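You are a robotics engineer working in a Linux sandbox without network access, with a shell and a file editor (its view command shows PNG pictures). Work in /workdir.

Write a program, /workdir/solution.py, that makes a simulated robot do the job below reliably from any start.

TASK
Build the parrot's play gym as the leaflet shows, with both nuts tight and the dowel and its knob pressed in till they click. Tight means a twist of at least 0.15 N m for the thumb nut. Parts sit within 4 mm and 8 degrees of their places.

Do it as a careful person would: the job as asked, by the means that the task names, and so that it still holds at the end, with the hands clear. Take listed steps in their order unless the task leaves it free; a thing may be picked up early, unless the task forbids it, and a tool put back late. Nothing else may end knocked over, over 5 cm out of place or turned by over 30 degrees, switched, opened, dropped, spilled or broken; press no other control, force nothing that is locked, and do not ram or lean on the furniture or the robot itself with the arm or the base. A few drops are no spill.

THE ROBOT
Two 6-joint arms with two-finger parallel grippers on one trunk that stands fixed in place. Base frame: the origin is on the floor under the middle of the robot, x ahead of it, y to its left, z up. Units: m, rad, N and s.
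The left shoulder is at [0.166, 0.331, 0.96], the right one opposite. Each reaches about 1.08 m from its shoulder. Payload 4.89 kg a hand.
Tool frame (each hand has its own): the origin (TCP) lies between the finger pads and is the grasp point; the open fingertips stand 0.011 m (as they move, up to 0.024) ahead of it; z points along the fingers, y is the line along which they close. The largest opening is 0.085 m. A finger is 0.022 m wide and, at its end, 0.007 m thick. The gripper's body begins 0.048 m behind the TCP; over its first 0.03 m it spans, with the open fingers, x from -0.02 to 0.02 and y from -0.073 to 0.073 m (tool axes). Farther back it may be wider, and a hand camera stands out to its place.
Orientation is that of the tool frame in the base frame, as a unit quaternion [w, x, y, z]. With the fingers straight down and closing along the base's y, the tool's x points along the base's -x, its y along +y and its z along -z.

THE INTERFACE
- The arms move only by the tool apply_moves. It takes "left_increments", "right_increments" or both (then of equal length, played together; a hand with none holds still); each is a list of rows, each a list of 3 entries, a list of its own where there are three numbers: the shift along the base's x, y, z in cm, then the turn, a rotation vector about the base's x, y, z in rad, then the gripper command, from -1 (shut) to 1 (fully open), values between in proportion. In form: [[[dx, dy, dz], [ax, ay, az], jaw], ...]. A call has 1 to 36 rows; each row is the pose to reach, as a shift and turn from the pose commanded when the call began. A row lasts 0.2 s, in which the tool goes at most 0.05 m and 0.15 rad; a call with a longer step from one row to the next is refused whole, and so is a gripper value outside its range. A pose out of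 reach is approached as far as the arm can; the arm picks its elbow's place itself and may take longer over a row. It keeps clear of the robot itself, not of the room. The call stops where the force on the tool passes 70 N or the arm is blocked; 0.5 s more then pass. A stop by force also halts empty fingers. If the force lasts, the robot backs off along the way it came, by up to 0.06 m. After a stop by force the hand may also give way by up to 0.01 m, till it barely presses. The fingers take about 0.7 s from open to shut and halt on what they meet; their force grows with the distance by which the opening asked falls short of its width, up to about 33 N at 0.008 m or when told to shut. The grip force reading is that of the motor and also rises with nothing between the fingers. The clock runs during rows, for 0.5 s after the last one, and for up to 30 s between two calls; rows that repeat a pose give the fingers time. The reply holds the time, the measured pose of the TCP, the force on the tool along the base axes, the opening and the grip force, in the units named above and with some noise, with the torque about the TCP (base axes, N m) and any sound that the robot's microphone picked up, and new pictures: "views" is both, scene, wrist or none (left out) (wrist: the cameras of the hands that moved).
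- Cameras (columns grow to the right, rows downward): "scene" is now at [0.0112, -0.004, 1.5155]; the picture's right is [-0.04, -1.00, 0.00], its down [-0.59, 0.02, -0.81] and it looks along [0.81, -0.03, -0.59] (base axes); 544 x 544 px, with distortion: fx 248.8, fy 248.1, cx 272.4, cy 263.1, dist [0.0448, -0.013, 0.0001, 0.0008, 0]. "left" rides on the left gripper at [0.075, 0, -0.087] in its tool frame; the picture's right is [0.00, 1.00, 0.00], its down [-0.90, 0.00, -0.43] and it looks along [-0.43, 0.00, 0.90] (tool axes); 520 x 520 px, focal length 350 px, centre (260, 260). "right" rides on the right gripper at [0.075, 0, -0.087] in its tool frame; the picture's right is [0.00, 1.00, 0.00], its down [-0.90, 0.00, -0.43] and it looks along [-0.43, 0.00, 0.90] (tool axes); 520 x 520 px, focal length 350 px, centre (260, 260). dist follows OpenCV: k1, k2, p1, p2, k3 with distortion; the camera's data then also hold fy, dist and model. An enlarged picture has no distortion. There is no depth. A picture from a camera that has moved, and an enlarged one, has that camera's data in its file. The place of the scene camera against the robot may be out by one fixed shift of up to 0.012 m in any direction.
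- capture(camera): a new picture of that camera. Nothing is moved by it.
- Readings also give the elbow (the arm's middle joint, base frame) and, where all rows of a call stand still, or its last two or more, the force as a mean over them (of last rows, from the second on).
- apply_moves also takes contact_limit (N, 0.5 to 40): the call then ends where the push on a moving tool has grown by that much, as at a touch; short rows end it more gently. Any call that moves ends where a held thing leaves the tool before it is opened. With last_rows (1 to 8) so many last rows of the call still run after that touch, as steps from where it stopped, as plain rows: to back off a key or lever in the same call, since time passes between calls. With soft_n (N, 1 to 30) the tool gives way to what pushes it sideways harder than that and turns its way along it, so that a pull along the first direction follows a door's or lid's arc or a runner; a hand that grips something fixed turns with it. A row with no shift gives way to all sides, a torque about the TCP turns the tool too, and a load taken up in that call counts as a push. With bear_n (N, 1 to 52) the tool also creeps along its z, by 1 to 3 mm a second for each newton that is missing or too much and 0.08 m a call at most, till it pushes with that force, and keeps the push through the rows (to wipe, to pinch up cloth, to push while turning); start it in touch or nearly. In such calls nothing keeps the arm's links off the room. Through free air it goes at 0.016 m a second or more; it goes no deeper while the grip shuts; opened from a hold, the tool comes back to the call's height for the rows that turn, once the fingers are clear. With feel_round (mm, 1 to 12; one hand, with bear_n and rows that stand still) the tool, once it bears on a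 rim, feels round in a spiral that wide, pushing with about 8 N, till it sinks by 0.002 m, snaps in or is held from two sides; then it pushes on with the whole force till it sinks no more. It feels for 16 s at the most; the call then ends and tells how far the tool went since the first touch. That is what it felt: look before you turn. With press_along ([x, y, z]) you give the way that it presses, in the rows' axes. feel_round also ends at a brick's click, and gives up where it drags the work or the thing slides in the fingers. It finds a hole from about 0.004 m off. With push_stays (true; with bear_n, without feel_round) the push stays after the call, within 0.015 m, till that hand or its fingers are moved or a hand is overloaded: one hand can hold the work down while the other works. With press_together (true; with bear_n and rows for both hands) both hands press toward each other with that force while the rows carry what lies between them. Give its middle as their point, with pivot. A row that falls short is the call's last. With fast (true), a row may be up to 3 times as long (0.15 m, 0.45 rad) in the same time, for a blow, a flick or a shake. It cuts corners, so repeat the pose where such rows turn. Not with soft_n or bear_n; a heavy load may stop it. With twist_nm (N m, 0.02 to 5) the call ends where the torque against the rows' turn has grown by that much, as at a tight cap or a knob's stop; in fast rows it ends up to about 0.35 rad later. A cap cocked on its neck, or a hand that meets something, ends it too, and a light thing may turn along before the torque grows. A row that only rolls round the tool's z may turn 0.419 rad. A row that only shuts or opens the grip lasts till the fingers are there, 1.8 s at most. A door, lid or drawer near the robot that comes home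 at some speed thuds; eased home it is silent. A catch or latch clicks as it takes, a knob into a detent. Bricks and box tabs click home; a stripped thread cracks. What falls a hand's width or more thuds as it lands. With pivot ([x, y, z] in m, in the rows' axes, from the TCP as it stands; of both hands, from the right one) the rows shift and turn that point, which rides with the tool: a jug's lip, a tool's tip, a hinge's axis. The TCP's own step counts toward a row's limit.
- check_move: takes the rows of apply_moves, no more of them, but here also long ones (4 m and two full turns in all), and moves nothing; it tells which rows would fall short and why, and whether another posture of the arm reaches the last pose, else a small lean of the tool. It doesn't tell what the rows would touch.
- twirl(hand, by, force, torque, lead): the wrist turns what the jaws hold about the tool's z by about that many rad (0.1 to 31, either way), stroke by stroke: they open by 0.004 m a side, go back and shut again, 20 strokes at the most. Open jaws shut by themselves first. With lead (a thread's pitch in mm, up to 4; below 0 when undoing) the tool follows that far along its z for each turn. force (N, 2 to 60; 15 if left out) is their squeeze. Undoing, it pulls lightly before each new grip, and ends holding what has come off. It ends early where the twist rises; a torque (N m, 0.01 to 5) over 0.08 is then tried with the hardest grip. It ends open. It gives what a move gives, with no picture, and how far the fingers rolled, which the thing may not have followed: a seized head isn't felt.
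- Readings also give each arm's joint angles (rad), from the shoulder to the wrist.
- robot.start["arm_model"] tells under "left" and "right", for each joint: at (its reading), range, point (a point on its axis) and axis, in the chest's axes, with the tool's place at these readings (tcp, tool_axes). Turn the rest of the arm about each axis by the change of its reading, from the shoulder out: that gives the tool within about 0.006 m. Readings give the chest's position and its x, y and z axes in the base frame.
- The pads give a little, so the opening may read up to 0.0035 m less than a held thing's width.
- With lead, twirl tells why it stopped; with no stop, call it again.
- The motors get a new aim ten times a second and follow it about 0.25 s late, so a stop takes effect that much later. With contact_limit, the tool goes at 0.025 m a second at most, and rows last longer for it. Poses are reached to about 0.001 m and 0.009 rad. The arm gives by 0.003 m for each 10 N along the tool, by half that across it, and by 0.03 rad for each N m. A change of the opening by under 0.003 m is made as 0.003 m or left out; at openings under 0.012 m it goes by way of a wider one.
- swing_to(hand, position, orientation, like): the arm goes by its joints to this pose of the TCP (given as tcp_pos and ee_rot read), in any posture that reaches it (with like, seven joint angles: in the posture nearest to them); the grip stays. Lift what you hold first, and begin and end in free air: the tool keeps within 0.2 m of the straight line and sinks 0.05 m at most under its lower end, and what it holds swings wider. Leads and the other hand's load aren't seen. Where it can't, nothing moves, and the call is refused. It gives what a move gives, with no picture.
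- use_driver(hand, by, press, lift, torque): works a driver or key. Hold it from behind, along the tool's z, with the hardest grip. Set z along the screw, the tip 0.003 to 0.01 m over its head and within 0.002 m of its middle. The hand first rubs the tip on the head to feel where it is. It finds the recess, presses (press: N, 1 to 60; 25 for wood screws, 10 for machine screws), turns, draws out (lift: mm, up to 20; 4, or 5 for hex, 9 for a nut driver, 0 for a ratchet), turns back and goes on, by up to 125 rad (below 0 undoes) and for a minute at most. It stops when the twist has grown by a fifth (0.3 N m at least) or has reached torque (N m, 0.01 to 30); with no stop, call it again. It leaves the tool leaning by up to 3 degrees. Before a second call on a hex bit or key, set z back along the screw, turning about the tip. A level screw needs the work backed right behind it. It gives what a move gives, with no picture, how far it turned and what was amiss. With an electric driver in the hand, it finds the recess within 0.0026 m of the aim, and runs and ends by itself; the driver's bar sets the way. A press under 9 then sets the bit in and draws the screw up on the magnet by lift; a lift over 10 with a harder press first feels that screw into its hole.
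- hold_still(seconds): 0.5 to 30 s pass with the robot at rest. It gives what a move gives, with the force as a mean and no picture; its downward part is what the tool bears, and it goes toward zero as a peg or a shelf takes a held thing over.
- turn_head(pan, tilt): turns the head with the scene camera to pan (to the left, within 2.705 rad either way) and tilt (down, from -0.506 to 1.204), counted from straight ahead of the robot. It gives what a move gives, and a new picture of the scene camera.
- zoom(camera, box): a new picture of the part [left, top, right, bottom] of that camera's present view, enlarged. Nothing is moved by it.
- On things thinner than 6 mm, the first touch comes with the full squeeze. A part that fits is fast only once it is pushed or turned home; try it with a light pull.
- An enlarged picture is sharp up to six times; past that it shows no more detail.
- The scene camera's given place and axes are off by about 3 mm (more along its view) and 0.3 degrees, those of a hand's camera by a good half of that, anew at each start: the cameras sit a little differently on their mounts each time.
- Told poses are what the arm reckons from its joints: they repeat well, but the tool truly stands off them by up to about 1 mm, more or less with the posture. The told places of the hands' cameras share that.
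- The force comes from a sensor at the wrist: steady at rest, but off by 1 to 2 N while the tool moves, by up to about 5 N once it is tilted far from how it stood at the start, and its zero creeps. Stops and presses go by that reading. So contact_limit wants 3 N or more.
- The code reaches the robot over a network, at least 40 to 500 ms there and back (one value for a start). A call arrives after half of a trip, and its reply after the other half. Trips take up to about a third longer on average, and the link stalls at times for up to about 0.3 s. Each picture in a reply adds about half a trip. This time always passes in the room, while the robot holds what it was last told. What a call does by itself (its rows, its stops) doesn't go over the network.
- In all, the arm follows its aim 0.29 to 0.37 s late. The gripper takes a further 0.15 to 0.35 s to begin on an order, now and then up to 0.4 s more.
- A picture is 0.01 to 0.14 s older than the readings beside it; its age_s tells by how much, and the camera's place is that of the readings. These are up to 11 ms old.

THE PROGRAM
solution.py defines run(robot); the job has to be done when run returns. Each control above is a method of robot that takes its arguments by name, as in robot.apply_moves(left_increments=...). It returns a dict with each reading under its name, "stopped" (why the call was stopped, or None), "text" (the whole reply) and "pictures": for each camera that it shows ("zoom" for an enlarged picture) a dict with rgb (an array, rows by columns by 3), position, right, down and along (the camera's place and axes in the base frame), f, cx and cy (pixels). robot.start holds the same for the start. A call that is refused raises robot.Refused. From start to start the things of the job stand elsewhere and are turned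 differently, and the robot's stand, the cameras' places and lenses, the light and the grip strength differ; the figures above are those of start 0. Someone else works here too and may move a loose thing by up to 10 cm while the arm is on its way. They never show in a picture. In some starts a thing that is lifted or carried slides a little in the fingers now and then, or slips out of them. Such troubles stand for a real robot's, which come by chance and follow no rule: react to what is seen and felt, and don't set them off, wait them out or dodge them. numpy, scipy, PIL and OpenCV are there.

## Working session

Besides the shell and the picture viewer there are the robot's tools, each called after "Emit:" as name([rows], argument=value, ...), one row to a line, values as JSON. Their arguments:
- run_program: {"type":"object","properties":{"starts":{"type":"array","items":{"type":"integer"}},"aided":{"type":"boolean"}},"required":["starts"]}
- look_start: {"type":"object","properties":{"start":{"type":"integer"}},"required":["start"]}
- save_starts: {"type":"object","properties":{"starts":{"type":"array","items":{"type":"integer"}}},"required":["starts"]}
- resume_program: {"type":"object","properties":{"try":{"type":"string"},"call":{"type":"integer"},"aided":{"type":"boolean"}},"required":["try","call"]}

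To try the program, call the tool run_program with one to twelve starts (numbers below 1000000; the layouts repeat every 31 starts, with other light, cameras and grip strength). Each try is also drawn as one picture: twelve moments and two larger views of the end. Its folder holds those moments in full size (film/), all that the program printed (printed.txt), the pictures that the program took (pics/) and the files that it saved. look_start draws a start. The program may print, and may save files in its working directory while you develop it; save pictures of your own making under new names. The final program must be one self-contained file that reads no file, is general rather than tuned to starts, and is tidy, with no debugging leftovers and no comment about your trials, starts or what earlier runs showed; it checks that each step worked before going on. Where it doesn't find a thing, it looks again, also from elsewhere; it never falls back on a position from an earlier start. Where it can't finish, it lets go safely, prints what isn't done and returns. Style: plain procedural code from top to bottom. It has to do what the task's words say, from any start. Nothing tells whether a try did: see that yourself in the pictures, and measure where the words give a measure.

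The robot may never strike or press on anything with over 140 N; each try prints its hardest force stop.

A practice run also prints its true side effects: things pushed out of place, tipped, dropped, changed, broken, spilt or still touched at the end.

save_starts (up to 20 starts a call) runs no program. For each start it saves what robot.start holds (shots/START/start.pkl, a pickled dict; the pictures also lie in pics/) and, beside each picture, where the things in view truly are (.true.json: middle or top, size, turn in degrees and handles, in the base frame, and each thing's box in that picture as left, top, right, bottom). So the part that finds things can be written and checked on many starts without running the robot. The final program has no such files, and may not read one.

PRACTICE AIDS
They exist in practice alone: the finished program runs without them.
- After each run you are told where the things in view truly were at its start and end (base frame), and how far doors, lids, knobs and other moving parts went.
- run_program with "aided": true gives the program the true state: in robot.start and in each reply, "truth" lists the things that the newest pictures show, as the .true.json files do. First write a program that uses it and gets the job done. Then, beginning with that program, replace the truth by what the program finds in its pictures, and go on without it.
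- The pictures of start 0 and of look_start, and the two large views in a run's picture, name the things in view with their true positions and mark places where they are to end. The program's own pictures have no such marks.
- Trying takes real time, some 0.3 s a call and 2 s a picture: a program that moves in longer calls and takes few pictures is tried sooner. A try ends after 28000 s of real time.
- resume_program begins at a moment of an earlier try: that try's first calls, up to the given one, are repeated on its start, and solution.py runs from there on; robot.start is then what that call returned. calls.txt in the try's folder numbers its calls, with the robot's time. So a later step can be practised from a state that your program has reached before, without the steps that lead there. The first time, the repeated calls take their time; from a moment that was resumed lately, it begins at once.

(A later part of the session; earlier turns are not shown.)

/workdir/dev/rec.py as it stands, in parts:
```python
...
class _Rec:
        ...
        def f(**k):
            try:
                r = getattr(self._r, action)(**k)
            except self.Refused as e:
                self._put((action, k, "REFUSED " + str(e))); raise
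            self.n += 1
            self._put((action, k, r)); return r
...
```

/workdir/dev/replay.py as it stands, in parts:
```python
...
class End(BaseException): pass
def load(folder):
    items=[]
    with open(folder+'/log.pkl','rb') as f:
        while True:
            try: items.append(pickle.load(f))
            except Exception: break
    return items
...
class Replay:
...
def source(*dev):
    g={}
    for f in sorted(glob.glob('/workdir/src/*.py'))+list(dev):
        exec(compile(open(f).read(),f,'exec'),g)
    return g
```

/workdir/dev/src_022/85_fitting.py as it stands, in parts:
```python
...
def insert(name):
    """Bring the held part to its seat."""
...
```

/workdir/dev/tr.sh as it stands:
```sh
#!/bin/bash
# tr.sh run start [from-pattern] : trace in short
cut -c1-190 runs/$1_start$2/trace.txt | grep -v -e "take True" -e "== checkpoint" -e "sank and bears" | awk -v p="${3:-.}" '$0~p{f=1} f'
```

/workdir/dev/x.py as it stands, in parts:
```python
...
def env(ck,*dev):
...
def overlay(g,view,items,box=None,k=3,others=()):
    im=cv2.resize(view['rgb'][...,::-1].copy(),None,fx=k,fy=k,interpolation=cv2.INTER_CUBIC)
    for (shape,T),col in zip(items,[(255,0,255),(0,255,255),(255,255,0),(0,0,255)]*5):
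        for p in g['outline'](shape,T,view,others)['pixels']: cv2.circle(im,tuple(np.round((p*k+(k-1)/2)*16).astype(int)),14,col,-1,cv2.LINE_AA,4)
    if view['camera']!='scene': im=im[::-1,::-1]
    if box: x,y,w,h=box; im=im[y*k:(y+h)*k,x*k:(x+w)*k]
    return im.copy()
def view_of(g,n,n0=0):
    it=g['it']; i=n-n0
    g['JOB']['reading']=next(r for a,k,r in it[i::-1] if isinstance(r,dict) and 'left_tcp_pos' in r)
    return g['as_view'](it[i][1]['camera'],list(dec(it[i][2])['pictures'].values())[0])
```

```bash
cd /workdir; dev/tr.sh 024 13 "plan dowel" | cut -c1-150 | grep -v -e " stock" -e "nowhere" -e "bear 8" | head -60; ps aux | grep grab | head -3
```

```text
[556 1560s] plan dowel left c2.4 t30 a6 undr s0.631 -> t30 a1 undr s0.629  grip [-10.   0.  39.] (2s)
[558 1567s]  sight dowel True d(0.1 -0.0 0.0 | 0.0 0.0 0.0) true?
[564 1581s]  in hand 0.86 0.41 d(1.9 0.2 0.0 | 0.0 -0.0 0.0) true?
[564 1581s]  base True d(1.2 0.5 0.0 | 0.0 0.0 -0.1) ERR(1.2 1.0 0.1 t0)
[566 1584s]  in hand 0.84 0.78 d(0.4 0.0 0.0 | -0.0 -0.0 -0.0) true?
[566 1584s]  base True d(0.9 0.1 0.0 | 0.0 0.0 -0.7) ERR(2.1 1.1 0.1 t0)
[567 1587s]  lower short 12.1 dF [ 1.  -1.6  0. ] stopped
[568 1590s]  bear 10 {} d(0.4 -0.7 -7.7 | -0.4 -0.6 -0.1) F[ 2.9 -4.5  7.3] T[-0.21 -0.14 -0.01] o9.9 short 4.6
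[570 1593s]   text: heard: snap
[570 1593s]  bear 18 {} d(0.0 -0.1 -5.4 | 0.0 -0.4 0.0) F[ 2.3 -4.4 13. ] T[-0.13 -0.08  0.01] o9.9 short -0.8
[577 1604s]  base True d(-0.5 -0.9 0.0 | 0.0 0.0 0.7) ERR(1.7 -0.8 0.1 t0)
[577 1604s]  mate dowel d(0.0 0.3 0.0 | -0.5 0.0 0.0) lean 0.45
[577 1604s]  mate dowel d(-0.2 0.0 0.0 | -0.0 -0.9 -0.0) lean 1.03
[577 1604s]  mate dowel d(-0.0 -0.1 0.0 | -0.1 0.0 -0.0) lean 1.09
[577 1604s]  mate dowel d(-0.1 0.0 -0.0 | 0.0 0.1 0.0) lean 0.99
[577 1604s]  top off dowel [-2.   1.4 -0. ]
[588 1625s]  base True d(0.2 0.6 0.0 | 0.0 0.0 0.3) ERR(1.2 -0.3 0.1 t0)
[588 1625s]  mate dowel d(0.0 0.3 -0.0 | 0.5 -0.0 -0.0) lean 0.49
[588 1625s]  base True d(-0.0 -0.8 0.0 | 0.0 0.0 -0.3) ERR(1.1 -1.1 0.1 t0)
[588 1625s]  mate dowel d(0.1 0.0 -0.0 | -0.0 0.2 -0.0) lean 0.51
[588 1625s]  base True d(0.0 0.8 0.0 | 0.0 0.0 0.3) ERR(1.2 -0.3 0.1 t0)
[588 1625s]  mate dowel d(-0.0 -0.0 0.0 | -0.0 0.0 -0.0) lean 0.50
[588 1625s]  base True d(-0.0 -0.8 0.0 | 0.0 0.0 -0.3) ERR(1.1 -1.1 0.1 t0)
[588 1625s]  mate dowel d(-0.2 -0.0 -0.0 | -0.0 0.2 0.0) lean 0.62
[588 1625s]  top off dowel [ 0.7 -0.7 -0. ]
[592 1631s] plan blue block right c2.7 t30 a-17 undr s0.501 -> t30 a91 undr s0.719  grip [-0. -3. 29.] (1s)
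[594 1636s]  sight blue block True d(0.7 -0.0 0.0 | 0.0 0.0 -0.2) ERR(-0.7 0.2 -0.4 t0)
[600 1648s]  in hand 0.92 0.87 d(-0.1 -0.6 -0.0 | -0.0 0.0 -0.0) ERR(-0.9 0.6 -0.8 t0)
[600 1648s]  base True d(-3.9 -0.9 0.0 | 0.0 0.0 0.6) ERR(-2.8 -2.0 0.1 t0)
[600 1648s]  mate dowel d(0.5 0.0 0.0 | -0.0 0.8 -0.0) lean 1.30
[602 1650s]  in hand 0.92 0.86 d(0.0 -0.1 -0.0 | -0.0 -0.0 -0.0) ERR(-1.0 0.8 -1.1 t1)
[602 1650s]  base True d(0.5 -2.2 0.0 | 0.0 0.0 -0.0) ERR(-2.2 -4.2 0.1 t0)
[602 1650s]  mate dowel d(-0.1 -0.0 0.0 | -0.0 0.0 -0.0) lean 1.30
[604 1652s]  in hand 0.91 0.86 d(-0.0 0.3 -0.1 | -0.0 0.0 -0.0) ERR(-1.1 1.3 -1.3 t1)
[604 1652s]  mate dowel d(-0.0 -0.0 0.0 | -0.0 0.0 -0.0) lean 1.33
[649 1732s]  threaded True calls 45 F[-2.1 -0.6 -0.1] T[ 0.07 -0.24 -0.12] o31.9 short 104.6 of 112.5
[650 1738s]  lower short 19.2 dF [-0.3  1.  -0.1] stopped
[651 1740s]  bear 10 {} d(0.3 0.6 -15.6 | 0.2 0.0 -0.0) F[-1.8  3.3  1.9] T[ 0.16 -0.28 -0.11] o31.9 short 3.7
[655 1746s]  base True d(-0.2 2.2 0.0 | 0.0 0.0 0.0) ERR(-2.5 -0.8 0.1 t0)
[655 1746s]  inspect blue block True 0.82 (rival 0.57) d(0.4 -0.2 -1.1 | 0.7 0.2 -0.5) ERR(-2.1 0.4 0.1 t3)
[659 1751s] plan orange wheel right c3.4 t10 a-13 undr s0.765 -> t10 a2 undr s0.732  grip [-10.  -0.  27.] (3s)
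[661 1760s]  sight orange wheel True d(1.1 0.9 0.0 | 0.0 0.0 0.0) ERR(-1.5 0.1 -0.4 t0)
[666 1771s] DROP orange wheel row 4 of 13 (880 -139 861 y-4 l0)
[667 1772s] MISHAP in play the orange wheel has slipped out of the fingers
[673 1782s]  confirm scene ['(920 -269 748 y-1 l0)', '(908 -266 759 y165 l90)'] -> (920 -268 748 y-1 l0) 1.02 flat ['1.02', '0.30']
[673 1782s]  locate orange wheel True (920 -268 748 y-1 l0) None ERR(-2.3 0.3 -0.4 t0)
[673 1782s] plan orange wheel right c3.6 t10 a44 undr s0.721 -> t10 a2 undr s0.732  grip [-10.  -0.  27.] (6s)
[675 1794s]  sight orange wheel True d(0.5 -0.5 0.0 | 0.0 0.0 0.0) ERR(-1.8 -0.3 -0.4 t0)
[681 1806s]  in hand 0.52 0.21 0.68 d(1.0 -0.9 -1.6 | -0.2 5.3 0.0) ERR(-3.7 0.6 1.9 t4)
[681 1806s]  base True d(1.9 -0.3 -0.0 | 0.0 0.0 -0.6) ERR(-0.6 -1.1 0.1 t0)
[681 1806s]  mate dowel d(0.1 -1.3 0.0 | 0.9 0.0 -0.0) lean 1.84
[683 1809s]  in hand 0.91 0.85 d(0.1 -0.3 -0.0 | -0.0 -0.0 0.0) ERR(-3.6 0.2 1.6 t1)
[683 1809s]  mate dowel d(-0.0 0.1 0.0 | 0.3 0.0 -0.0) lean 2.05
[742 1907s]  threaded True calls 59 F[-0.3 -1.1 -0.5] T[ 0.18 -0.05  0.07] o35.3 short 83.9 of 94.5
[743 1914s]  lower short 1.9 dF [ 0.5  0.8 -0.1] stopped
[744 1916s]  bear 10 {} d(0.1 0.0 -0.6 | 0.2 -0.3 0.1) F[-3.6 -1.  10.7] T[ 0.24 -0.08  0.09] o35.3 short 1.4
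[749 1922s]  inspect orange wheel True 0.98 (rival 0.41) d(0.3 0.9 0.8 | 0.2 0.3 0.0) ERR(-2.7 -1.1 0.1 t3)
[753 1928s] plan purple hexagon right c2.8 t10 a-8 undr s0.421 -> t10 a-29 undr s0.755  grip [-9.  5. 27.] (2s)
[755 1934s]  sight purple hexagon False d(0.0 0.0 0.0 | 0.0 0.0 0.0) ERR(-26.9 53.7 -0.4 t0)
[755 1934s] MISHAP in take the purple hexagon is not where it was
agent     8588  0.0  0.0   4320  2696 ?        S    22:39   0:00 grep grab
```

```bash
cd /workdir; ls -la runs/024_start13/ | head -20; cat /tmp/g13.txt; free -m; cat dev/x.py; cat dev/replay.py
```

```text
total 136512
drwxr-xr-x  5 agent agent      4096 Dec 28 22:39 .
drwxr-xr-x 54 agent agent      4096 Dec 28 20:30 ..
-rw-r--r--  1 agent agent     26408 Jan  1  1970 calls.txt
-rw-r--r--  1 agent agent        33 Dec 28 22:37 cfg_used.json
drwxr-xr-x  2 agent agent      4096 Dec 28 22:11 ck
drwxr-xr-x  2 agent agent      4096 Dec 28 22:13 film
-rw-r--r--  1 agent agent    997506 Jan  1  1970 film.png
-rw-r--r--  1 agent agent    552498 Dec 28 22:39 grab.pkl
-rw-r--r--  1 agent agent 137970619 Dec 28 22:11 log.pkl
drwxr-xr-x  2 agent agent     32768 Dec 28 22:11 pics
-rw-r--r--  1 agent agent       989 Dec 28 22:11 printed.txt
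-rw-r--r--  1 agent agent    122478 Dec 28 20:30 solution.py
-rw-r--r--  1 agent agent     38231 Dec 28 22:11 trace.txt
runs/024_start13 diverged at 41: apply_moves vs capture
runs/024_start13 41 1165 13
               total        used        free      shared  buff/cache   available
Mem:            3984         805        2789          13         633        3179
Swap:              0           0           0
import sys; sys.path.insert(0,'dev')
from replay import *
def env(ck,*dev):
    g={'_CFG':{}}
    for f in sorted(glob.glob('/workdir/src/*.py'))+['dev/rec.py','dev/trace.py',*dev]: exec(compile(open(f).read(),f,'exec'),g)
    things,job,n=pickle.load(open(ck,'rb'))
    folder=ck.split('/ck/')[0]; it=load(folder)
    for t in things.values():
        if t['kind'] in g['shapes'](): t['shape']=g['shapes']()[t['kind']]
    g['THINGS'].update(things); g['JOB'].update(job)
    g['JOB']['reading']=next(r for a,k,r in it[n::-1] if isinstance(r,dict) and 'left_tcp_pos' in r)
    g['JOB']['robot']=g['_Rec'](Replay(folder,n+1)); g['JOB']['n0']=job.get('n0',0)+n
    g['it']=it
    return g
def overlay(g,view,items,box=None,k=3,others=()):
    im=cv2.resize(view['rgb'][...,::-1].copy(),None,fx=k,fy=k,interpolation=cv2.INTER_CUBIC)
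    for (shape,T),col in zip(items,[(255,0,255),(0,255,255),(255,255,0),(0,0,255)]*5):
        for p in g['outline'](shape,T,view,others)['pixels']: cv2.circle(im,tuple(np.round((p*k+(k-1)/2)*16).astype(int)),14,col,-1,cv2.LINE_AA,4)
    if view['camera']!='scene': im=im[::-1,::-1]
    if box: x,y,w,h=box; im=im[y*k:(y+h)*k,x*k:(x+w)*k]
    return im.copy()
def view_of(g,n,n0=0):
    it=g['it']; i=n-n0
    g['JOB']['reading']=next(r for a,k,r in it[i::-1] if isinstance(r,dict) and 'left_tcp_pos' in r)
    return g['as_view'](it[i][1]['camera'],list(dec(it[i][2])['pictures'].values())[0])
import pickle, sys, cv2, numpy as np, glob
class Refused(Exception): pass
class End(BaseException): pass
def load(folder):
    items=[]
    with open(folder+'/log.pkl','rb') as f:
        while True:
            try: items.append(pickle.load(f))
            except Exception: break
    return items
def dec(r):
    if isinstance(r,dict) and r.get('pictures'):
        r=dict(r,pictures={c:dict(p,rgb=cv2.imdecode(np.frombuffer(p['rgb'],np.uint8),1)) for c,p in r['pictures'].items()})
    return r
class Replay:
    offline=True; Refused=Refused
    def __init__(self,folder,first=1):
        self.items=load(folder); self.start=dec(self.items[0][2]); self.i=first
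    def __getattr__(self,action):
        def f(**k):
            if self.i>=len(self.items): raise End('log ended')
            a,kk,r=self.items[self.i]
            if a!=action: raise End(f'diverged at {self.i}: {a} vs {action}')
            self.i+=1
            if isinstance(r,str): raise Refused(r)
            return dec(r)
        return f
def source(*dev):
    g={}
    for f in sorted(glob.glob('/workdir/src/*.py'))+list(dev):
        exec(compile(open(f).read(),f,'exec'),g)
    return g
```

```bash
cd /workdir; pkill -f grab.py; ls runs/024_start13/ck | tr '\n' ' '; cat dev/rec.py | head -80; cat > /tmp/a.py <<'E'
import sys; sys.path.insert(0,'dev')
from x import *
g=env(glob.glob('runs/024_start13/ck/*blue_block*')[0]) if glob.glob('runs/024_start13/ck/*blue_block*') else env(glob.glob('runs/024_start13/ck/*blue block*')[0])
for i in range(597,606): print(i,g['it'][i][0],str(g['it'][i][1])[:80])
E
python /tmp/a.py
```

```text
1004.pkl 1022.pkl 1081.pkl 1085.pkl 1093.pkl 1113.pkl 1117.pkl 1125.pkl 1160.pkl 124.pkl 132.pkl 174.pkl 222.pkl 264.pkl 304.pkl 33.pkl 349.pkl 394.pkl 41.pkl 442.pkl 446.pkl 460.pkl 464.pkl 480.pkl 484.pkl 498.pkl 502.pkl 516.pkl 520.pkl 534.pkl 538.pkl 552.pkl 556.pkl 588.pkl 592.pkl 655.pkl 659.pkl 667.pkl 70.pkl 749.pkl 753.pkl 755.pkl 769.pkl 799.pkl 803.pkl 811.pkl 843.pkl 858.pkl 876.pkl 906.pkl 91.pkl 911.pkl 918.pkl 931.pkl 99.pkl 992.pkl 996.pkl import pickle as _pk, time as _tm, traceback as _tb, os as _os
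np.set_printoptions(precision=4, suppress=True, linewidth=170)
class _Rec:
    """Records every call so that a try can be replayed offline."""
    def __init__(self, robot):
        self._r = robot; self.start = robot.start; self.Refused = robot.Refused; self.n = 0
        self._f = None if type(robot).__name__ == "Replay" else open("log.pkl", "wb")
        self._put(("start", {}, robot.start))
    def _put(self, item):
        if self._f:
            a, k, r = item
            if isinstance(r, dict) and r.get("pictures"):
                r = dict(r, pictures={c: dict(p, rgb=cv2.imencode(".png", p["rgb"])[1].tobytes()) for c, p in r["pictures"].items()})
            _pk.dump((a, k, r), self._f); self._f.flush()
    def __getattr__(self, action):
        def f(**k):
            try:
                r = getattr(self._r, action)(**k)
            except self.Refused as e:
                self._put((action, k, "REFUSED " + str(e))); raise
            self.n += 1
            self._put((action, k, r)); return r
        return f
def _p(T):
    return "None" if T is None else "(%.1f %.1f %.1f y%.1f l%.1f)" % (*(T[:3, 3] * 1000), heading(T), lean(T))Traceback (most recent call last):
  File "/tmp/a.py", line 3, in <module>
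    g=env(glob.glob('runs/024_start13/ck/*blue_block*')[0]) if glob.glob('runs/024_start13/ck/*blue_block*') else env(glob.glob('runs/024_start13/ck/*blue block*')[0])
                                                                                                                      ~~~~~~~~~~~~~~~~~~~~~~~~~~~~~~~~~~~~~~~~~~~~~^^^
IndexError: list index out of range
```

```bash
cd /workdir; cat > /tmp/a.py <<'E'
import sys; sys.path.insert(0,'dev')
from x import *
g=env('runs/024_start13/ck/592.pkl'); TH=g['THINGS']
ims=[]
for n in (600,602):
    print(n,g['it'][n][0])
    v=view_of(g,n)
    base=TH['base']; T0=base['T']
    TH['blue block']['T']=None
    others=g['solids'](['base'])
    starts=[T0]+g['search'](base['shape'],[T0],v,g['FLAT_MOVES'],(0.009,0.009,0.004),0.0015,others)
    fits=[g['refine'](base['shape'],T,[v],g['FLAT_MOVES'],others,(0.003,0.003,0.01),(4,2.5,1.5,0.8,0.5)) for T in starts]
    for T,s,c in fits: print(np.round((T-T0)[:2,3]*1000,1),round(s,2),c)
    ims.append(overlay(g,v,[(base['shape'],T0),(base['shape'],max(fits,key=lambda f:f[1])[0])],k=2,others=others))
cv2.imwrite('dev/a.png',np.hstack(ims))
E
OMP_NUM_THREADS=1 python /tmp/a.py
```

```text
600 capture
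[-3.4 -4. ] 0.46 195
[-3.8 -3.4] 0.67 190
[-3.9 -0.9] 0.67 188
[-3.7 -5.9] 0.66 201
602 capture
[-3.4 -2.9] 0.72 183
[-3.3 -3.2] 0.7 188
[-3.4 -1.7] 0.73 183
[-3.3 -7.2] 0.66 199
```

View /workdir/dev/a.png

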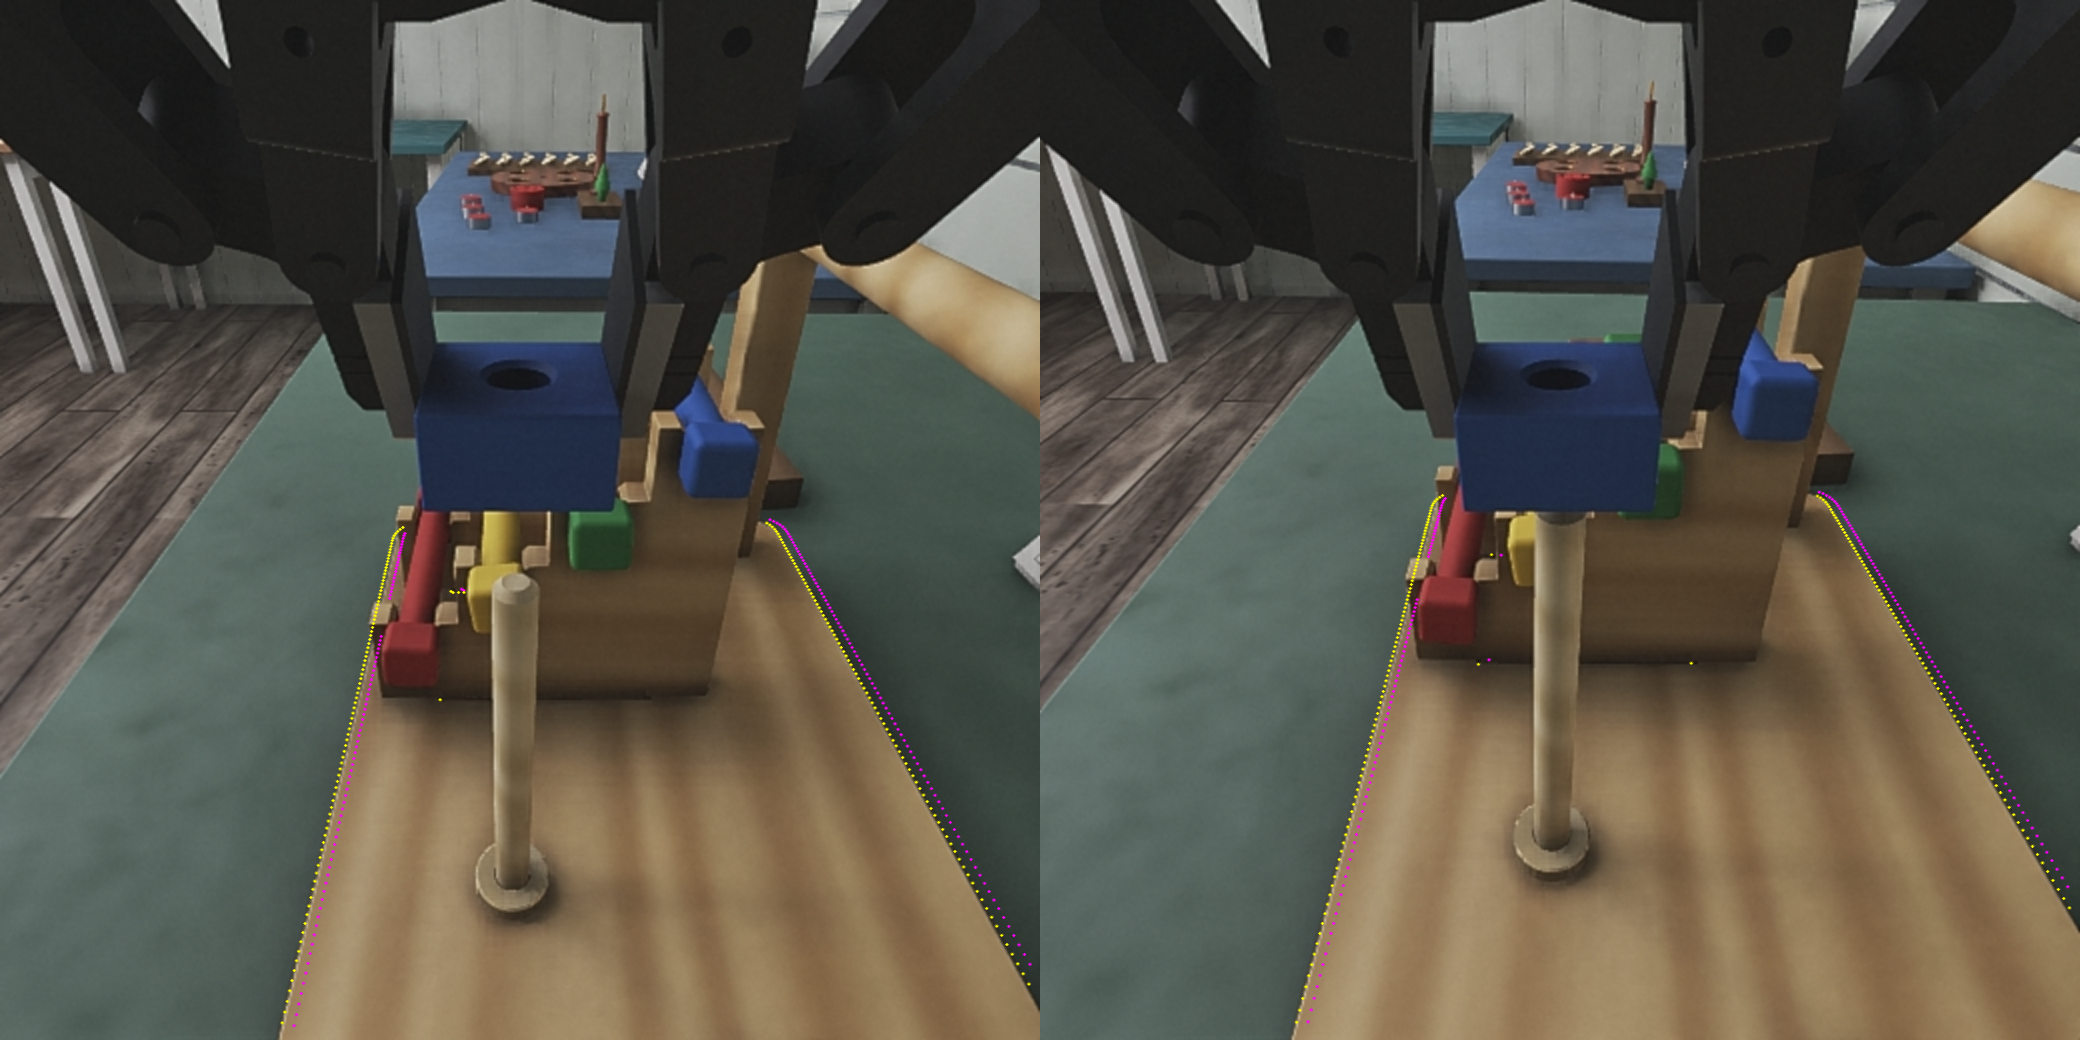

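```bash
cd /workdir; cat src/60_survey.py; sed -n 1,75p src/50_finding.py
```

```text
# ---------------------------------------------------------------- the first look round

def add_thing(name, kind_name, colour, shape=None, **more):
    THINGS[name] = dict(kind=kind_name, colour=colour, shape=shape or shapes()[kind_name], T=None, last=None,
                        hand=None, on="rack" if name in RACK_PLACES else None, done=False, fast=False, doubt=False,
                        sought=False, **more)


def set_up(robot):
    JOB.clear()
    THINGS.clear()
    start = robot.start
    JOB.update({"robot": robot, "reading": start, "lens": start["pictures"], "table": TABLE_GUESS, "table tint": {},
                "correction": {camera: np.eye(4) for camera in CAMERAS}, "right end": -2.0, "clicked": False,
                "free force": {}})
    JOB["aim"] = {hand: tool(hand) for hand in HANDS}
    JOB["jaw"] = {hand: FULL_OPENING for hand in HANDS}
    JOB["mount"] = {hand: inverse(tool(hand)) @ told_pose(start["pictures"][hand]) for hand in HANDS}
    add_thing("base", "base", "wood")
    for name, kind_name, colour, seat, mates, entry in leaflet_steps():
        add_thing(name, kind_name, colour, seat=pose((seat + BASE_TOP * Z) * MM), mates=mates, entry=entry * MM,
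                  stop=STOPS.get(kind_name, 0) * MM)
    add_thing("rack", "rack", "wood", loaded("rack", {name: in_rack(name) for name in RACK_PLACES}))


def largest_patch(mask):
    """The corners of the convex hull of the mask's largest patch, or None."""
    mask = cv2.morphologyEx(mask.astype(np.uint8), cv2.MORPH_OPEN, np.ones((3, 3)))
    patches = cv2.findContours(mask, cv2.RETR_EXTERNAL, cv2.CHAIN_APPROX_SIMPLE)[0]
    return cv2.convexHull(max(patches, key=cv2.contourArea)) if patches else None


def find_table():
    """Find the table top's outline and the leaflet; returns a view of all of it."""
    view = look("scene", box((0.5, 1.4), (-0.8, 0.8), [JOB["table"]]))
    top = painted(view, "table", 0.12) & (tints(view)[1] > -0.7)
    hull = largest_patch(cv2.morphologyEx(top.astype(np.uint8), cv2.MORPH_CLOSE, np.ones((5, 5))))
    if hull is None:
        raise Mishap("no table is in sight")
    JOB["table outline"] = on_level(view, hull[:, 0], JOB["table"])[:, :2].astype(np.float32)
    JOB["right end"] = JOB["table outline"][:, 1].min() - 0.15
    find_leaflet(view)
    return view


def find_leaflet(view):
    """Enter the leaflet, and the room behind it where its stand is, as a thing to keep clear of."""
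    corners = project(view, np.c_[JOB["table outline"], np.full(len(JOB["table outline"]), JOB["table"])])[0]
    over_table = cv2.fillConvexPoly(np.zeros(view["rgb"].shape[:2], np.uint8), corners.astype(np.int32), 1)
    paper = painted(view, "white") & (cv2.erode(over_table, np.ones((11, 11))) > 0)
    hull = largest_patch(cv2.morphologyEx(paper.astype(np.uint8), cv2.MORPH_CLOSE, np.ones((7, 7))))
    if hull is None or cv2.contourArea(hull) < 300:
        return
    spots = on_level(view, hull[:, 0], JOB["table"])
    feet = np.array([spots[(spots @ [2, s, 0]).argmin()] for s in (1, -1)])
    across = unit(feet[1] - feet[0])
    back = np.cross(across, Z)
    T = frame(back, across, Z, feet.mean(0))
    half = np.linalg.norm(feet[1] - feet[0]) / MM / 2 + 8
    add_thing("leaflet", "leaflet", "white", make_shape(
        [slab([(-6, 0), (-6, 8), (150, 275), (260, 275), (260, 0)], (-half, half), [0, 2, 1])], spacing=50, mesh=15))
    THINGS["leaflet"]["T"] = T


def table_tiles():
    """Enlarged scene pictures that cover the table between them."""
    low, high = JOB["table outline"].min(0), JOB["table outline"].max(0)
    for y in np.linspace(low[1] + 0.24, high[1] - 0.24, 3):
        yield look("scene", box((low[0], high[0] - 0.15), (y - 0.24, y + 0.24), [JOB["table"]]))


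def find_board(name, overview):
    """Find the base or the rack, first roughly and then in an enlarged picture."""
    board = THINGS[name]
    for view in itertools.chain([overview], table_tiles()):
        T = likeliest(find_in(view, name))[0]
        if T is not None:
            close = look("scene", apply(T, box((-0.14, 0.14), (-0.18, 0.18), (0, 0.15 if name == "rack" else 0))))
            T, score = likeliest(find_in(close, name))
            if score > 0.3:
                board["T"] = T
                return close
    raise Mishap(f"the {name} is not to be seen")


def in_rack(name):
    return pose(np.array([*RACK_PLACES[name], RACK_TOP]) * MM)


def rack_pose(name):
    return THINGS["rack"]["T"] @ in_rack(name)


def loaded(name, places):
    """A board and the parts that stand on it, at these poses in its frame, as one shape."""
    return make_shape([corners / MM for corners in shapes()[name]["corners"]]
                      + [apply(T, corners) / MM for part, T in places.items() for corners in THINGS[part]["shape"]["corners"]],
                      spacing=4, mesh=10)


def calibrate(views):
    """Fit the base's pose and the cameras' true seats to pictures of the base from several sides."""
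    base, others = THINGS["base"], solids(["base"])
    base_moves = MOVES[[0, 1, 2, 5]]
    seat_trust = {camera: [10 * MM if camera == "scene" else 2 * MM] * 3 + [0.005] * 3 for camera in CAMERAS}
    trust = np.r_[[0.1] * 4, np.ravel([seat_trust[camera] for camera in CAMERAS]), [0.3 * MM] * 3 * len(views)]
    amounts, start = np.zeros(len(trust)), base["T"]
    for reach in (4, 2.5, 1.5, 1, 0.7, 0.5):
        terms = []
        for k, view in enumerate(views):
            seat, own = 4 + 6 * CAMERAS.index(view["camera"]), 22 + 3 * k
            axes = np.kron(np.eye(2), view["T"][:3, :3].T)
            if reach == 4:
                edges = outline(base["shape"], view["base"], view, others)
            else:
                edges = outline(base["shape"], base["T"], view, others)
            offsets, sure, slack = edge_terms(view, edges, reach)
            rates = np.zeros((len(offsets), len(trust)))
            rates[:, :4] = edge_rates(view, edges, base_moves, start[:3, 3])
            rates[:, seat:seat + 6] = -edge_rates(view, edges, axes, view["T"][:3, 3])
            rates[:, own:own + 3] = -edge_rates(view, edges, MOVES[:3], start[:3, 3])
            if reach == 4:
                offsets = offsets + rates[:, :4] @ [*(view["base"] - start)[:3, 3], turn_between(start, view["base"])[2]]
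            terms.append((rates, offsets, sure * (0.02 if view["camera"] == "scene" else 0.2), slack * (10 if reach == 4 else 1)))
        amounts += robust_step(*map(np.concatenate, zip(*terms)), trust, amounts)[0]
        base["T"] = moved(start, base_moves, amounts[:4], start[:3, 3])
        for k, camera in enumerate(CAMERAS):
            JOB["correction"][camera] = pose(amounts[4 + 6 * k:7 + 6 * k], amounts[7 + 6 * k:10 + 6 * k])
        for k, view in enumerate(views):
            view["T"] = shifted(view["told"] @ JOB["correction"][view["camera"]], amounts[22 + 3 * k:25 + 3 * k])
    JOB["table"] = base["T"][2, 3]


def view_base(hand):
    """Pictures of the base's near part, with the hand turned several ways."""
    side, base, views = 1 if hand == "left" else -1, THINGS["base"], []
    for yaw, pitch, distance in ((-60, 0, 0.26), (30, 10, 0.2), (130, -25, 0.26), (-20, 15, 0.16)):
        target = apply(base["T"], np.array([-40, 60 * side, BASE_TOP]) * MM)
        bearing = np.degrees(np.arctan2(target[1] - 0.42 * side, target[0] - 0.06))
        for farther in (0, 0.04, 0.08, 0.12, 0.18):
            T = drawn_in(hand, viewpoint(hand, target, distance + farther, bearing + yaw * side, pitch))
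            if in_reach(hand, T) and hand_room(hand, T, FULL_OPENING, solids(), 0.04) >= 0.04 and route(hand, T):
                travel(hand, T)
                view = look(hand)
                T = search(base["shape"], [base["T"]], view, FLAT_MOVES, [0.034, 0.034, 0.004], 2 * MM, solids(["base"]))
                if T:
                    view["base"], share, _ = refine(base["shape"], T[0], [view], MOVES[[0, 1, 2, 5]], solids(["base"]),
                                                    reaches=(4, 2.5, 1.5, 1))
                    views += [view] * bool(share > 0.4)
                break
    return views


def learn_cameras(overview):
    """Learn from the base how the cameras truly sit; False if it wasn't made out or was moved meanwhile."""
    base = THINGS["base"]
    base["T"] = THINGS["rack"]["T"] = None
    first = find_board("base", overview)
    first["base"] = base["T"]
    find_board("rack", overview)
    views = [view_base(hand) for hand in HANDS[::-1]]
    park("left")
    T, score = likeness("base", base["T"], look("scene", apply(base["T"], base["shape"]["cloud"])))
    if min(map(len, views)) < 2 or score < 0.3 or farthest(base["shape"], T, base["T"]) > MM:
        return False
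    calibrate([first] + views[0] + views[1])
    return True


def survey():
    """Find the table, the boards and the parts, and learn how the cameras truly sit."""
    for hand in HANDS:
        above = shifted(tool(hand), Z * max(0.0, PARKED[hand][2, 3] - tool(hand)[2, 3]))
        glide(hand, line(tool(hand), above) + sweep(hand, above, PARKED[hand]))
    JOB["lens"] = dict(JOB["lens"], scene=call("turn_head", pan=0.0, tilt=0.72)["pictures"]["scene"])
    if not any(learn_cameras(find_table()) for _ in range(3)):
        raise Mishap("the hands' cameras do not make out the base")
    rack = THINGS["rack"]
    rack["T"] = None
    find_board("rack", find_table())
    rack["shape"] = shapes()["rack"]
    for name in RACK_PLACES:
        THINGS[name]["T"] = rack_pose(name)
    JOB["tiles"] = list(table_tiles())
    for name in ORDER:
        if THINGS[name]["T"] is None:
            T, score = likeliest([fit for view in JOB["tiles"] for fit in find_in(view, name)])
            THINGS[name]["T"] = T if score > SURE else None
    for name in ORDER:
        if THINGS[name]["T"] is None:
            locate(name, JOB["tiles"])
    nuts = [THINGS["left nut"], THINGS["right nut"]]
    if all(nut["T"] is not None for nut in nuts) and nuts[0]["T"][1, 3] < nuts[1]["T"][1, 3]:
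        nuts[0]["T"], nuts[1]["T"] = nuts[1]["T"], nuts[0]["T"]


# ---------------------------------------------------------------- taking pictures

TINTS = {"table": (0, 0), "wood": (0.37, -0.17), "red": (1.1, 0.07), "yellow": (0.33, -0.66), "green": (-0.3, -0.35),
         "blue": (-0.16, 0.62), "purple": (0.52, 0.68), "orange": (0.76, -0.45),
         "grey": (0.19, 0.12)}       # log(red / green) and log(blue / green), less those of the table top


def told_pose(picture):
    axes = np.c_[picture["right"], picture["down"], picture["along"]]
    return pose(picture["position"], Rotation.from_matrix(axes).as_rotvec())


def as_view(camera, picture):
    view = dict(camera=camera, rgb=picture["rgb"], f=picture["f"], told=told_pose(picture), before=[],
                centre=np.array([picture["cx"], picture["cy"]]) - 0.5)
    view["T"] = view["told"] @ JOB["correction"][camera]
    if camera in HANDS:
        view["tool"] = view["told"] @ inverse(JOB["mount"][camera])
        pads, body = hand_shapes(in_mm(reading(camera, "opening")), False)
        view["before"] = [(pads, view["tool"], 1.2 * MM), (body, view["tool"], 1.5 * MM)]
    return view


def lens(camera, T=None):
    """The camera's whole view, without a picture; for a hand's camera, as from the tool pose T."""
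    picture = JOB["lens"][camera]
    view = as_view(camera, picture)
    if camera in HANDS:
        T = tool(camera) if T is None else T
        view.update(T=T @ JOB["mount"][camera] @ JOB["correction"][camera],
                    before=[(shape, T, grow) for shape, _, grow in view["before"]])
    return view


def look(camera, points=None, margin=0.012):
    """A picture of these points, enlarged as far as they allow."""
    whole = lens(camera)
    size = whole["rgb"].shape[0]
    if points is None:
        return as_view(camera, call("capture", camera=camera)["pictures"][camera])
    pixels, depth = project(whole, points)
    pad = margin * whole["f"] / np.median(depth)
    low, high = np.clip(pixels.min(0) - pad, 0, size), np.clip(pixels.max(0) + pad, 0, size)
    width = int(np.clip((high - low).max(), size / 5.5, size - 2))
    left, top = np.clip((low + high - width) / 2, 0, size - width).astype(int).tolist()
    return as_view(camera, call("zoom", camera=camera, box=[left, top, left + width, top + width])["pictures"]["zoom"])


def viewpoint(hand, target, distance, yaw, pitch):
    """The tool pose from which the hand's camera has the target just clear of the fingers."""
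    T = pointing((0, 0, 0), yaw, pitch)
    return shifted(T, target - apply(T @ JOB["mount"][hand], distance * unit([0, -0.12, 1])))


def tints(view):
    """The index into TINTS of each pixel, and its brightness against the table's."""
    if "tints" not in view:
        logs = np.log(blurred(view, 0.7)[0] + 4)
        values = np.dstack([logs[..., 0] - logs[..., 1], logs[..., 2] - logs[..., 1], logs.max(2)])
        green = (values[..., 0] < -0.08) & (values[..., 0] > -0.4) & (values[..., 1] < 0.03) & (values[..., 1] > -0.3)
        if green.mean() > 0.12 or view["camera"] not in JOB["table tint"]:
            JOB["table tint"][view["camera"]] = np.median(values[green], 0) if green.any() else [-0.2, -0.13, 4.55]
        values -= JOB["table tint"][view["camera"]]
        apart = np.stack([np.hypot(values[..., 0] - a, values[..., 1] - b) for a, b in TINTS.values()])
        view["tints"], view["off tint"] = (apart.argmin(0), values[..., 2]), apart.min(0)
    return view["tints"]


def painted(view, colour, within=9.0):
    """Which pixels have this colour."""
    index, light = tints(view)
    mask = index == list(TINTS).index("grey" if colour in ("white", "steel") else colour)
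    mask &= view["off tint"] < within
    if colour == "white":
        return mask & (light > 0.3)
```

```bash
cd /workdir; cat > /tmp/a.py <<'E'
import sys; sys.path.insert(0,'dev')
from x import *
g=env('runs/024_start13/ck/592.pkl'); TH=g['THINGS']; it=g['it']
for c,T in g['JOB']['correction'].items(): print(c,np.round(T[:3,3]*1000,1),np.round(np.degrees(g['turn_between'](np.eye(4),T)),2))
last=None
for i,(a,k,r) in enumerate(it[:700]):
    if isinstance(r,dict) and r.get('truth'):
        for t in r['truth']:
            if 'base' in t.get('name','') and (s:=str({k:v for k,v in t.items() if k not in('box','size')}))!=last: print(i,s[:200]); last=s
E
OMP_NUM_THREADS=1 python /tmp/a.py; sed -n 75,192p src/50_finding.py
```

```text
left [-0.3  1.2  1. ] [ 0.09 -0.06  0.54]
right [-0.2 -3.6 -0.6] [-0.25 -0.13  0.39]
scene [-3.4 -2.7 -2.5] [ 0.02 -0.01  0.15]
0 {'name': 'play gym base', 'centre': [0.855, 0.081, 0.752], 'yaw': -88.0, 'tilt': 0, 'foot_top_z': [0.74, 0.765]}
60 {'name': 'play gym base', 'centre': [0.854, 0.081, 0.752], 'yaw': -88.0, 'tilt': 0, 'foot_top_z': [0.74, 0.765]}
63 {'name': 'play gym base', 'centre': [0.853, 0.081, 0.752], 'yaw': -89.0, 'tilt': 0, 'foot_top_z': [0.74, 0.765]}
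64 {'name': 'play gym base', 'centre': [0.853, 0.08, 0.752], 'yaw': -89.0, 'tilt': 0, 'foot_top_z': [0.74, 0.765]}
569 {'name': 'play gym base', 'centre': [0.853, 0.081, 0.752], 'yaw': -89.0, 'tilt': 0, 'foot_top_z': [0.74, 0.765]}
650 {'name': 'play gym base', 'centre': [0.853, 0.08, 0.752], 'yaw': -89.0, 'tilt': 0, 'foot_top_z': [0.74, 0.765]}
        return mask & (light > 0.3)
    return mask & (light > -0.75) if colour == "steel" else mask


def silhouette(view, shape, T):
    mask = np.zeros(view["rgb"].shape[:2], np.uint8)
    for corners in shape["corners"]:
        pixels, depth = project(view, apply(T, corners))
        if depth.min() > 0.02:
            cv2.fillConvexPoly(mask, cv2.convexHull(np.round(pixels).astype(np.int32)), 1)
    return mask > 0


def colour_share(view, thing, T, others):
    """How much of the thing is in sight at this pose, and how much of that has its colour."""
    points = apply(T, 0.85 * thing["shape"]["skin"] + 0.15 * thing["shape"]["cores"])
    points = points[::1 + len(points) // 300]
    seen = in_sight(view, points, others)
    if not seen.any():
        return 0.0, 0.0
    u, v = np.round(project(view, points[seen])[0]).astype(int).T
    return seen.mean(), painted(view, thing["colour"])[v, u].mean()


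# ---------------------------------------------------------------- finding things

def resting(thing, upright_only=False):
    """The ways in which the thing can lie on a level at the origin, with the turn that repeats each."""
    ways = []
    for T, period in KINDS[thing["kind"]]["rests"][:1 if upright_only else None]:
        cloud = apply(T, thing["shape"]["cloud"])
        ways.append((shifted(T, [*-(cloud.min(0) + cloud.max(0))[:2] / 2, -cloud[:, 2].min()]), period))
    return ways


def level_under(points):
    """The height of the table, or of the board that lies on it, at these places."""
    level = np.full(np.shape(points)[:-1], JOB["table"])
    for board in map(THINGS.get, BOARDS):
        if board["T"] is not None:
            high = shapes()[board["kind"]]["high"]
            over = (np.abs(apply(inverse(board["T"]), points)[..., :2]) < high[:2]).all(-1)
            level = np.where(over, JOB["table"] + high[2], level)
    return level


def level_moves(thing, T):
    """The moves on a level that change how the thing looks."""
    return MOVES[:2] if len(KINDS[thing["kind"]]["turns"]) == ROUND and abs(T[2, 2]) > 0.996 else FLAT_MOVES


def likeness(name, T, view, moves=None, trust=None):
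    """Fit the thing from this pose; returns the pose and how well the picture bears it out (0 to 1)."""
    thing, others = THINGS[name], solids([name])
    others = [solid for solid in others if solid[0]["size"] > 0.06
              or np.linalg.norm(apply(solid[1], solid[0]["middle"]) - apply(T, thing["shape"]["middle"])) > 0.012]
    T, share, count = refine(thing["shape"], T, [view], level_moves(thing, T) if moves is None else moves, others, trust)
    in_view, coloured = colour_share(view, thing, T, others)
    if count < 15 or in_view < 0.2:
        return T, 0.0
    return T, share * min(1.0, coloured / KINDS[thing["kind"]]["tinted"]) * min(1.0, 0.6 + in_view)


def fit_near(name, T, view):
    """The likeliest pose on the level within a few millimetres of T, the nearer the likelier, and its likeness."""
    shape, moves = THINGS[name]["shape"], level_moves(THINGS[name], T)
    starts = [T] + search(shape, [T], view, moves, (0.006, 0.006, 0.003), MM, solids([name]))
    return max((likeness(name, start, view) for start in starts), key=lambda fit: fit[1] - 12 * farthest(shape, fit[0], T))


def patches(view, name):
    """The largest patches of pixels that have the thing's colour and that nothing else accounts for."""
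    thing = THINGS[name]
    mask = painted(view, thing["colour"])
    for other_name, known in THINGS.items():
        alike = known["colour"] == thing["colour"] or known["kind"] in ("leaflet", "cup", "nut")
        if other_name != name and known["T"] is not None and alike:
            covered = cv2.dilate(silhouette(view, known["shape"], known["T"]).astype(np.uint8), np.ones((7, 7))) > 0
            if thing["last"] is not None and other_name in BOARDS:
                covered &= ~view.get("changed", covered)
            mask = mask & ~covered
    mask = cv2.morphologyEx(mask.astype(np.uint8), cv2.MORPH_OPEN, np.ones((3, 3)))
    _, labels, stats, _ = cv2.connectedComponentsWithStats(cv2.morphologyEx(mask, cv2.MORPH_CLOSE, np.ones((5, 5))))
    return [np.argwhere(labels == label)[:, ::-1] for label in 1 + np.argsort(-stats[1:, 4])[:8]]


def find_in(view, name):
    """Search the whole view for a thing; returns the likeliest pose and its likeness for each patch and way to rest."""
    thing, others, found = THINGS[name], solids([name]), []
    shape = thing["shape"]
    for pixels in patches(view, name):
        level = level_under(on_level(view, pixels.mean(0), JOB["table"] + 0.025))
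        for rest, period in resting(thing, thing["last"] is None):
            spots = on_level(view, pixels, level + apply(rest, shape["middle"])[2])
            middle = (spots.min(0) + spots.max(0)) / 2
            scale = view["f"] / project(view, middle)[1]
            if not on_table(middle) or len(pixels) < 0.12 * KINDS[thing["kind"]]["area"] * (scale * MM) ** 2:
                continue
            extent = np.ptp(spots, axis=0)[:2] / 2
            spans = np.minimum(np.abs(extent.max() - shape["size"]) + 0.15 * shape["size"] + 0.008, 0.2) * np.ones(2)
            step = float(np.clip(shape["size"] / 25, 1.5 * MM, 4 * MM))
            yaws = np.arange(0, period, np.degrees(2 * step / shape["size"])) if period else [0]
            guesses = [pose([*middle[:2], level]) @ spin(Z, yaw) @ rest for yaw in yaws]
            fits = [likeness(name, refine(shape, T, [view], FLAT_MOVES, others, reaches=(2 * step / MM, step / MM))[0], view)
                    for T in search(shape, guesses, view, MOVES[:2], spans, step, others)]
            found += [likeliest(fits)]
    return found


def likeliest(fits):
    """The best of some (pose, likeness) pairs."""
    return max(fits, key=lambda fit: fit[1], default=(None, 0.0))


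def on_table(point, margin=0.0):
    return cv2.pointPolygonTest(JOB["table outline"], (float(point[0]), float(point[1])), True) > margin
```

```bash
cd /workdir; cat > /tmp/a.py <<'E'
import pickle,glob,numpy as np
from scipy.spatial.transform import Rotation as R
np.set_printoptions(precision=2,suppress=True,linewidth=200,floatmode='fixed')
for run in sorted(glob.glob('runs/0*')):
    cks=sorted(glob.glob(run+'/ck/*.pkl'))
    if not cks: continue
    try: th,job,n=pickle.load(open(cks[0],'rb'))
    except Exception as e: continue
    print(run[5:].ljust(12),*[np.r_[T[:3,3]*1000,np.degrees(R.from_matrix(T[:3,:3]).as_rotvec())] for c,T in job['correction'].items() if c!='scene'], np.degrees(R.from_matrix(job['correction']['scene'][:3,:3]).as_rotvec()))
E
python /tmp/a.py
```

```text
011_start0   [ 0.18 -0.54  3.35  0.03 -0.13 -0.08] [-2.12  0.10 -0.86 -0.06 -0.08  0.24] [-0.23  0.11 -0.03]
012_start0   [ 0.18 -0.54  3.35  0.03 -0.13 -0.08] [-2.12  0.10 -0.86 -0.06 -0.08  0.24] [-0.23  0.11 -0.03]
014_start0   [ 0.18 -0.54  3.35  0.03 -0.13 -0.08] [-2.12  0.10 -0.86 -0.06 -0.08  0.24] [-0.23  0.11 -0.03]
015_start0   [ 0.18 -0.54  3.35  0.03 -0.13 -0.08] [-2.12  0.10 -0.86 -0.06 -0.08  0.24] [-0.23  0.11 -0.03]
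016_start0   [ 0.22 -0.29  3.31  0.08 -0.15 -0.08] [-2.04  0.15 -0.98 -0.06 -0.09  0.25] [-0.23  0.11 -0.02]
016_start1   [-0.01  0.55  1.84  0.15  0.06 -0.11] [-0.59  0.92 -1.28  0.06  0.01 -0.05] [-0.03  0.05 -0.03]
016_start2   [ 1.00 -0.11  1.92 -0.09 -0.21  0.19] [-0.77 -0.34  0.10  0.01 -0.12  0.09] [ 0.02 -0.07  0.07]
017_start1   [ 0.05  0.40  1.98  0.14  0.04 -0.09] [-0.70  0.95 -1.21  0.06  0.02 -0.01] [-0.01  0.06 -0.01]
017_start2   [ 0.57  0.03  1.87 -0.08 -0.14  0.15] [-0.90 -0.29 -0.12  0.01 -0.09  0.05] [ 0.02 -0.08  0.05]
017_start3   [-0.37 -0.03  0.12  0.03 -0.04 -0.24] [-0.31 -0.19  1.52 -0.06  0.04 -0.29] [-0.07  0.10 -0.03]
017_start4   [ 0.75  1.04  0.11  0.11 -0.17  0.30] [ 1.52  0.95 -1.75  0.04 -0.24  0.18] [-0.01  0.01  0.03]
017_start5   [ 0.00  1.35 -4.48  0.04 -0.11 -0.09] [-0.61 -0.28 -0.66  0.20 -0.00 -0.02] [-0.06  0.04  0.02]
017_start7   [ 0.03  2.44 -3.10  0.05  0.14 -0.23] [-0.09 -1.33 -1.96 -0.06  0.02 -0.34] [-0.11  0.11 -0.04]
018_start1   [ 0.09  0.50  1.82  0.15  0.04 -0.08] [-0.59  0.99 -1.26  0.05  0.01 -0.02] [-0.02  0.06 -0.02]
018_start2   [ 0.53 -0.37  1.68 -0.13 -0.13  0.08] [-1.01 -0.32  0.03 -0.02 -0.05 -0.05] [ 0.02 -0.08  0.02]
018_start3   [ 6.56 -5.25 -2.95  0.34  0.62  0.26] [ 6.31  1.29 -0.28 -0.04  0.70  0.15] [0.02 0.20 0.11]
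018_start4   [ 0.73  0.93  0.52  0.13 -0.19  0.28] [ 1.32  0.71 -1.56  0.05 -0.22  0.17] [-0.02  0.01  0.02]
018_start6   [-2.05  2.92 -4.19  0.18 -0.06  0.01] [-1.18 -1.05 -1.63 -0.01  0.08  0.17] [-0.10 -0.00 -0.04]
018_start8   [ 0.33  0.79 -0.93 -0.02 -0.05 -0.02] [ 0.23 -0.79 -1.01 -0.18 -0.01  0.16] [0.03 0.07 0.04]
019_start4   [ 0.75  1.20  0.15  0.16 -0.16  0.24] [ 1.26  0.85 -1.75  0.04 -0.19  0.13] [-0.01 -0.00  0.00]
020_start15  [ 0.89  0.44 -5.24 -0.13  0.06 -0.17] [-1.22  1.38 -2.00  0.11 -0.07 -0.04] [0.05 0.02 0.02]
020_start4   [ 0.77  1.05  0.36  0.14 -0.19  0.29] [ 1.26  0.83 -1.69  0.06 -0.22  0.19] [-0.01  0.01  0.03]
020_start9   [ 1.34  0.40  0.29  0.03  0.09 -0.11] [-0.11  1.64  0.04 -0.04  0.02  0.12] [-0.12 -0.13  0.07]
021_start6   [-2.15  2.74 -3.84  0.18 -0.06  0.03] [-1.09 -1.38 -1.11 -0.04  0.07  0.18] [-0.10  0.00 -0.03]
022_start15  [ 0.94  0.51 -4.98 -0.11  0.03 -0.18] [-1.16  1.04 -1.87  0.09 -0.09 -0.07] [0.05 0.02 0.01]
022_start4   [ 0.74  1.07  0.20  0.14 -0.18  0.26] [ 1.51  0.95 -1.76  0.05 -0.23  0.16] [-0.01 -0.00  0.01]
022_start9   [ 1.30  0.31  0.58  0.03  0.11 -0.18] [ 0.18  1.65 -0.01 -0.03  0.00  0.04] [-0.15 -0.14  0.05]
024_start10  [ 2.05  1.80 -0.58  0.03  0.06 -0.11] [-0.31 -1.31  1.73 -0.13  0.09 -0.17] [-0.08  0.05 -0.08]
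024_start13  [-0.28  1.19  1.00  0.09 -0.06  0.54] [-0.21 -3.59 -0.61 -0.25 -0.13  0.39] [ 0.02 -0.01  0.15]
024_start3   [-0.33  0.01 -0.21  0.01 -0.05 -0.23] [-0.16  0.03  1.32 -0.05  0.02 -0.29] [-0.07  0.10 -0.03]
```

```bash
cd /workdir; cat > dev/calviews.py <<'E'
"""calviews.py run... : keep the calibration's views of these runs"""
import sys,copy; sys.path.insert(0,'dev')
from replay import *
def first_items(folder,n=60):
    items=[]
    with open(folder+'/log.pkl','rb') as f:
        while len(items)<n:
            try: items.append(pickle.load(f))
            except Exception: break
    return items
import replay; replay.load=first_items
for run in sys.argv[1:]:
    g=source(); R=Replay('runs/'+run)
    def cal(views):
        for v in views:
            for k in list(v):
                if isinstance(k,tuple) or k in('tints','off tint'): del v[k]
        things={n:{k:v for k,v in t.items() if k!='shape' or n in('leaflet','rack')} for n,t in g['THINGS'].items()}
        truth=[t for t in R.start.get('truth',[]) if 'base' in t['name']]
        pickle.dump((views,things,{k:v for k,v in g['JOB'].items() if k!='robot'},truth),open(f'/tmp/cal_{run}.pkl','wb')); raise End('ok')
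    g['calibrate']=cal
    try: g['run'](R)
    except End as e: print(run,e,flush=True)
E
time OMP_NUM_THREADS=1 python dev/calviews.py 024_start13 024_start10 024_start3 022_start4 022_start9 022_start15 021_start6 023_start0 018_start8 018_start2 018_start1 017_start5 017_start7
```

```text
024_start13 ok
024_start10 ok
024_start3 ok
022_start4 ok
022_start9 ok
022_start15 ok
021_start6 ok
023_start0 ok
the base is not to be seen
Not built in: right post, left post, perch, left nut, right nut, left ladder side, right ladder side, red rung, yellow rung, green rung, blue rung, dowel, blue block, orange wheel, purple hexagon, yellow wheel, red block, green knob, back cup, front cup
018_start2 diverged at 29: apply_moves vs zoom
018_start1 diverged at 29: apply_moves vs zoom
017_start5 diverged at 29: apply_moves vs zoom
017_start7 ok
real	3m3.787s
user	2m57.813s
sys	0m1.053s
```

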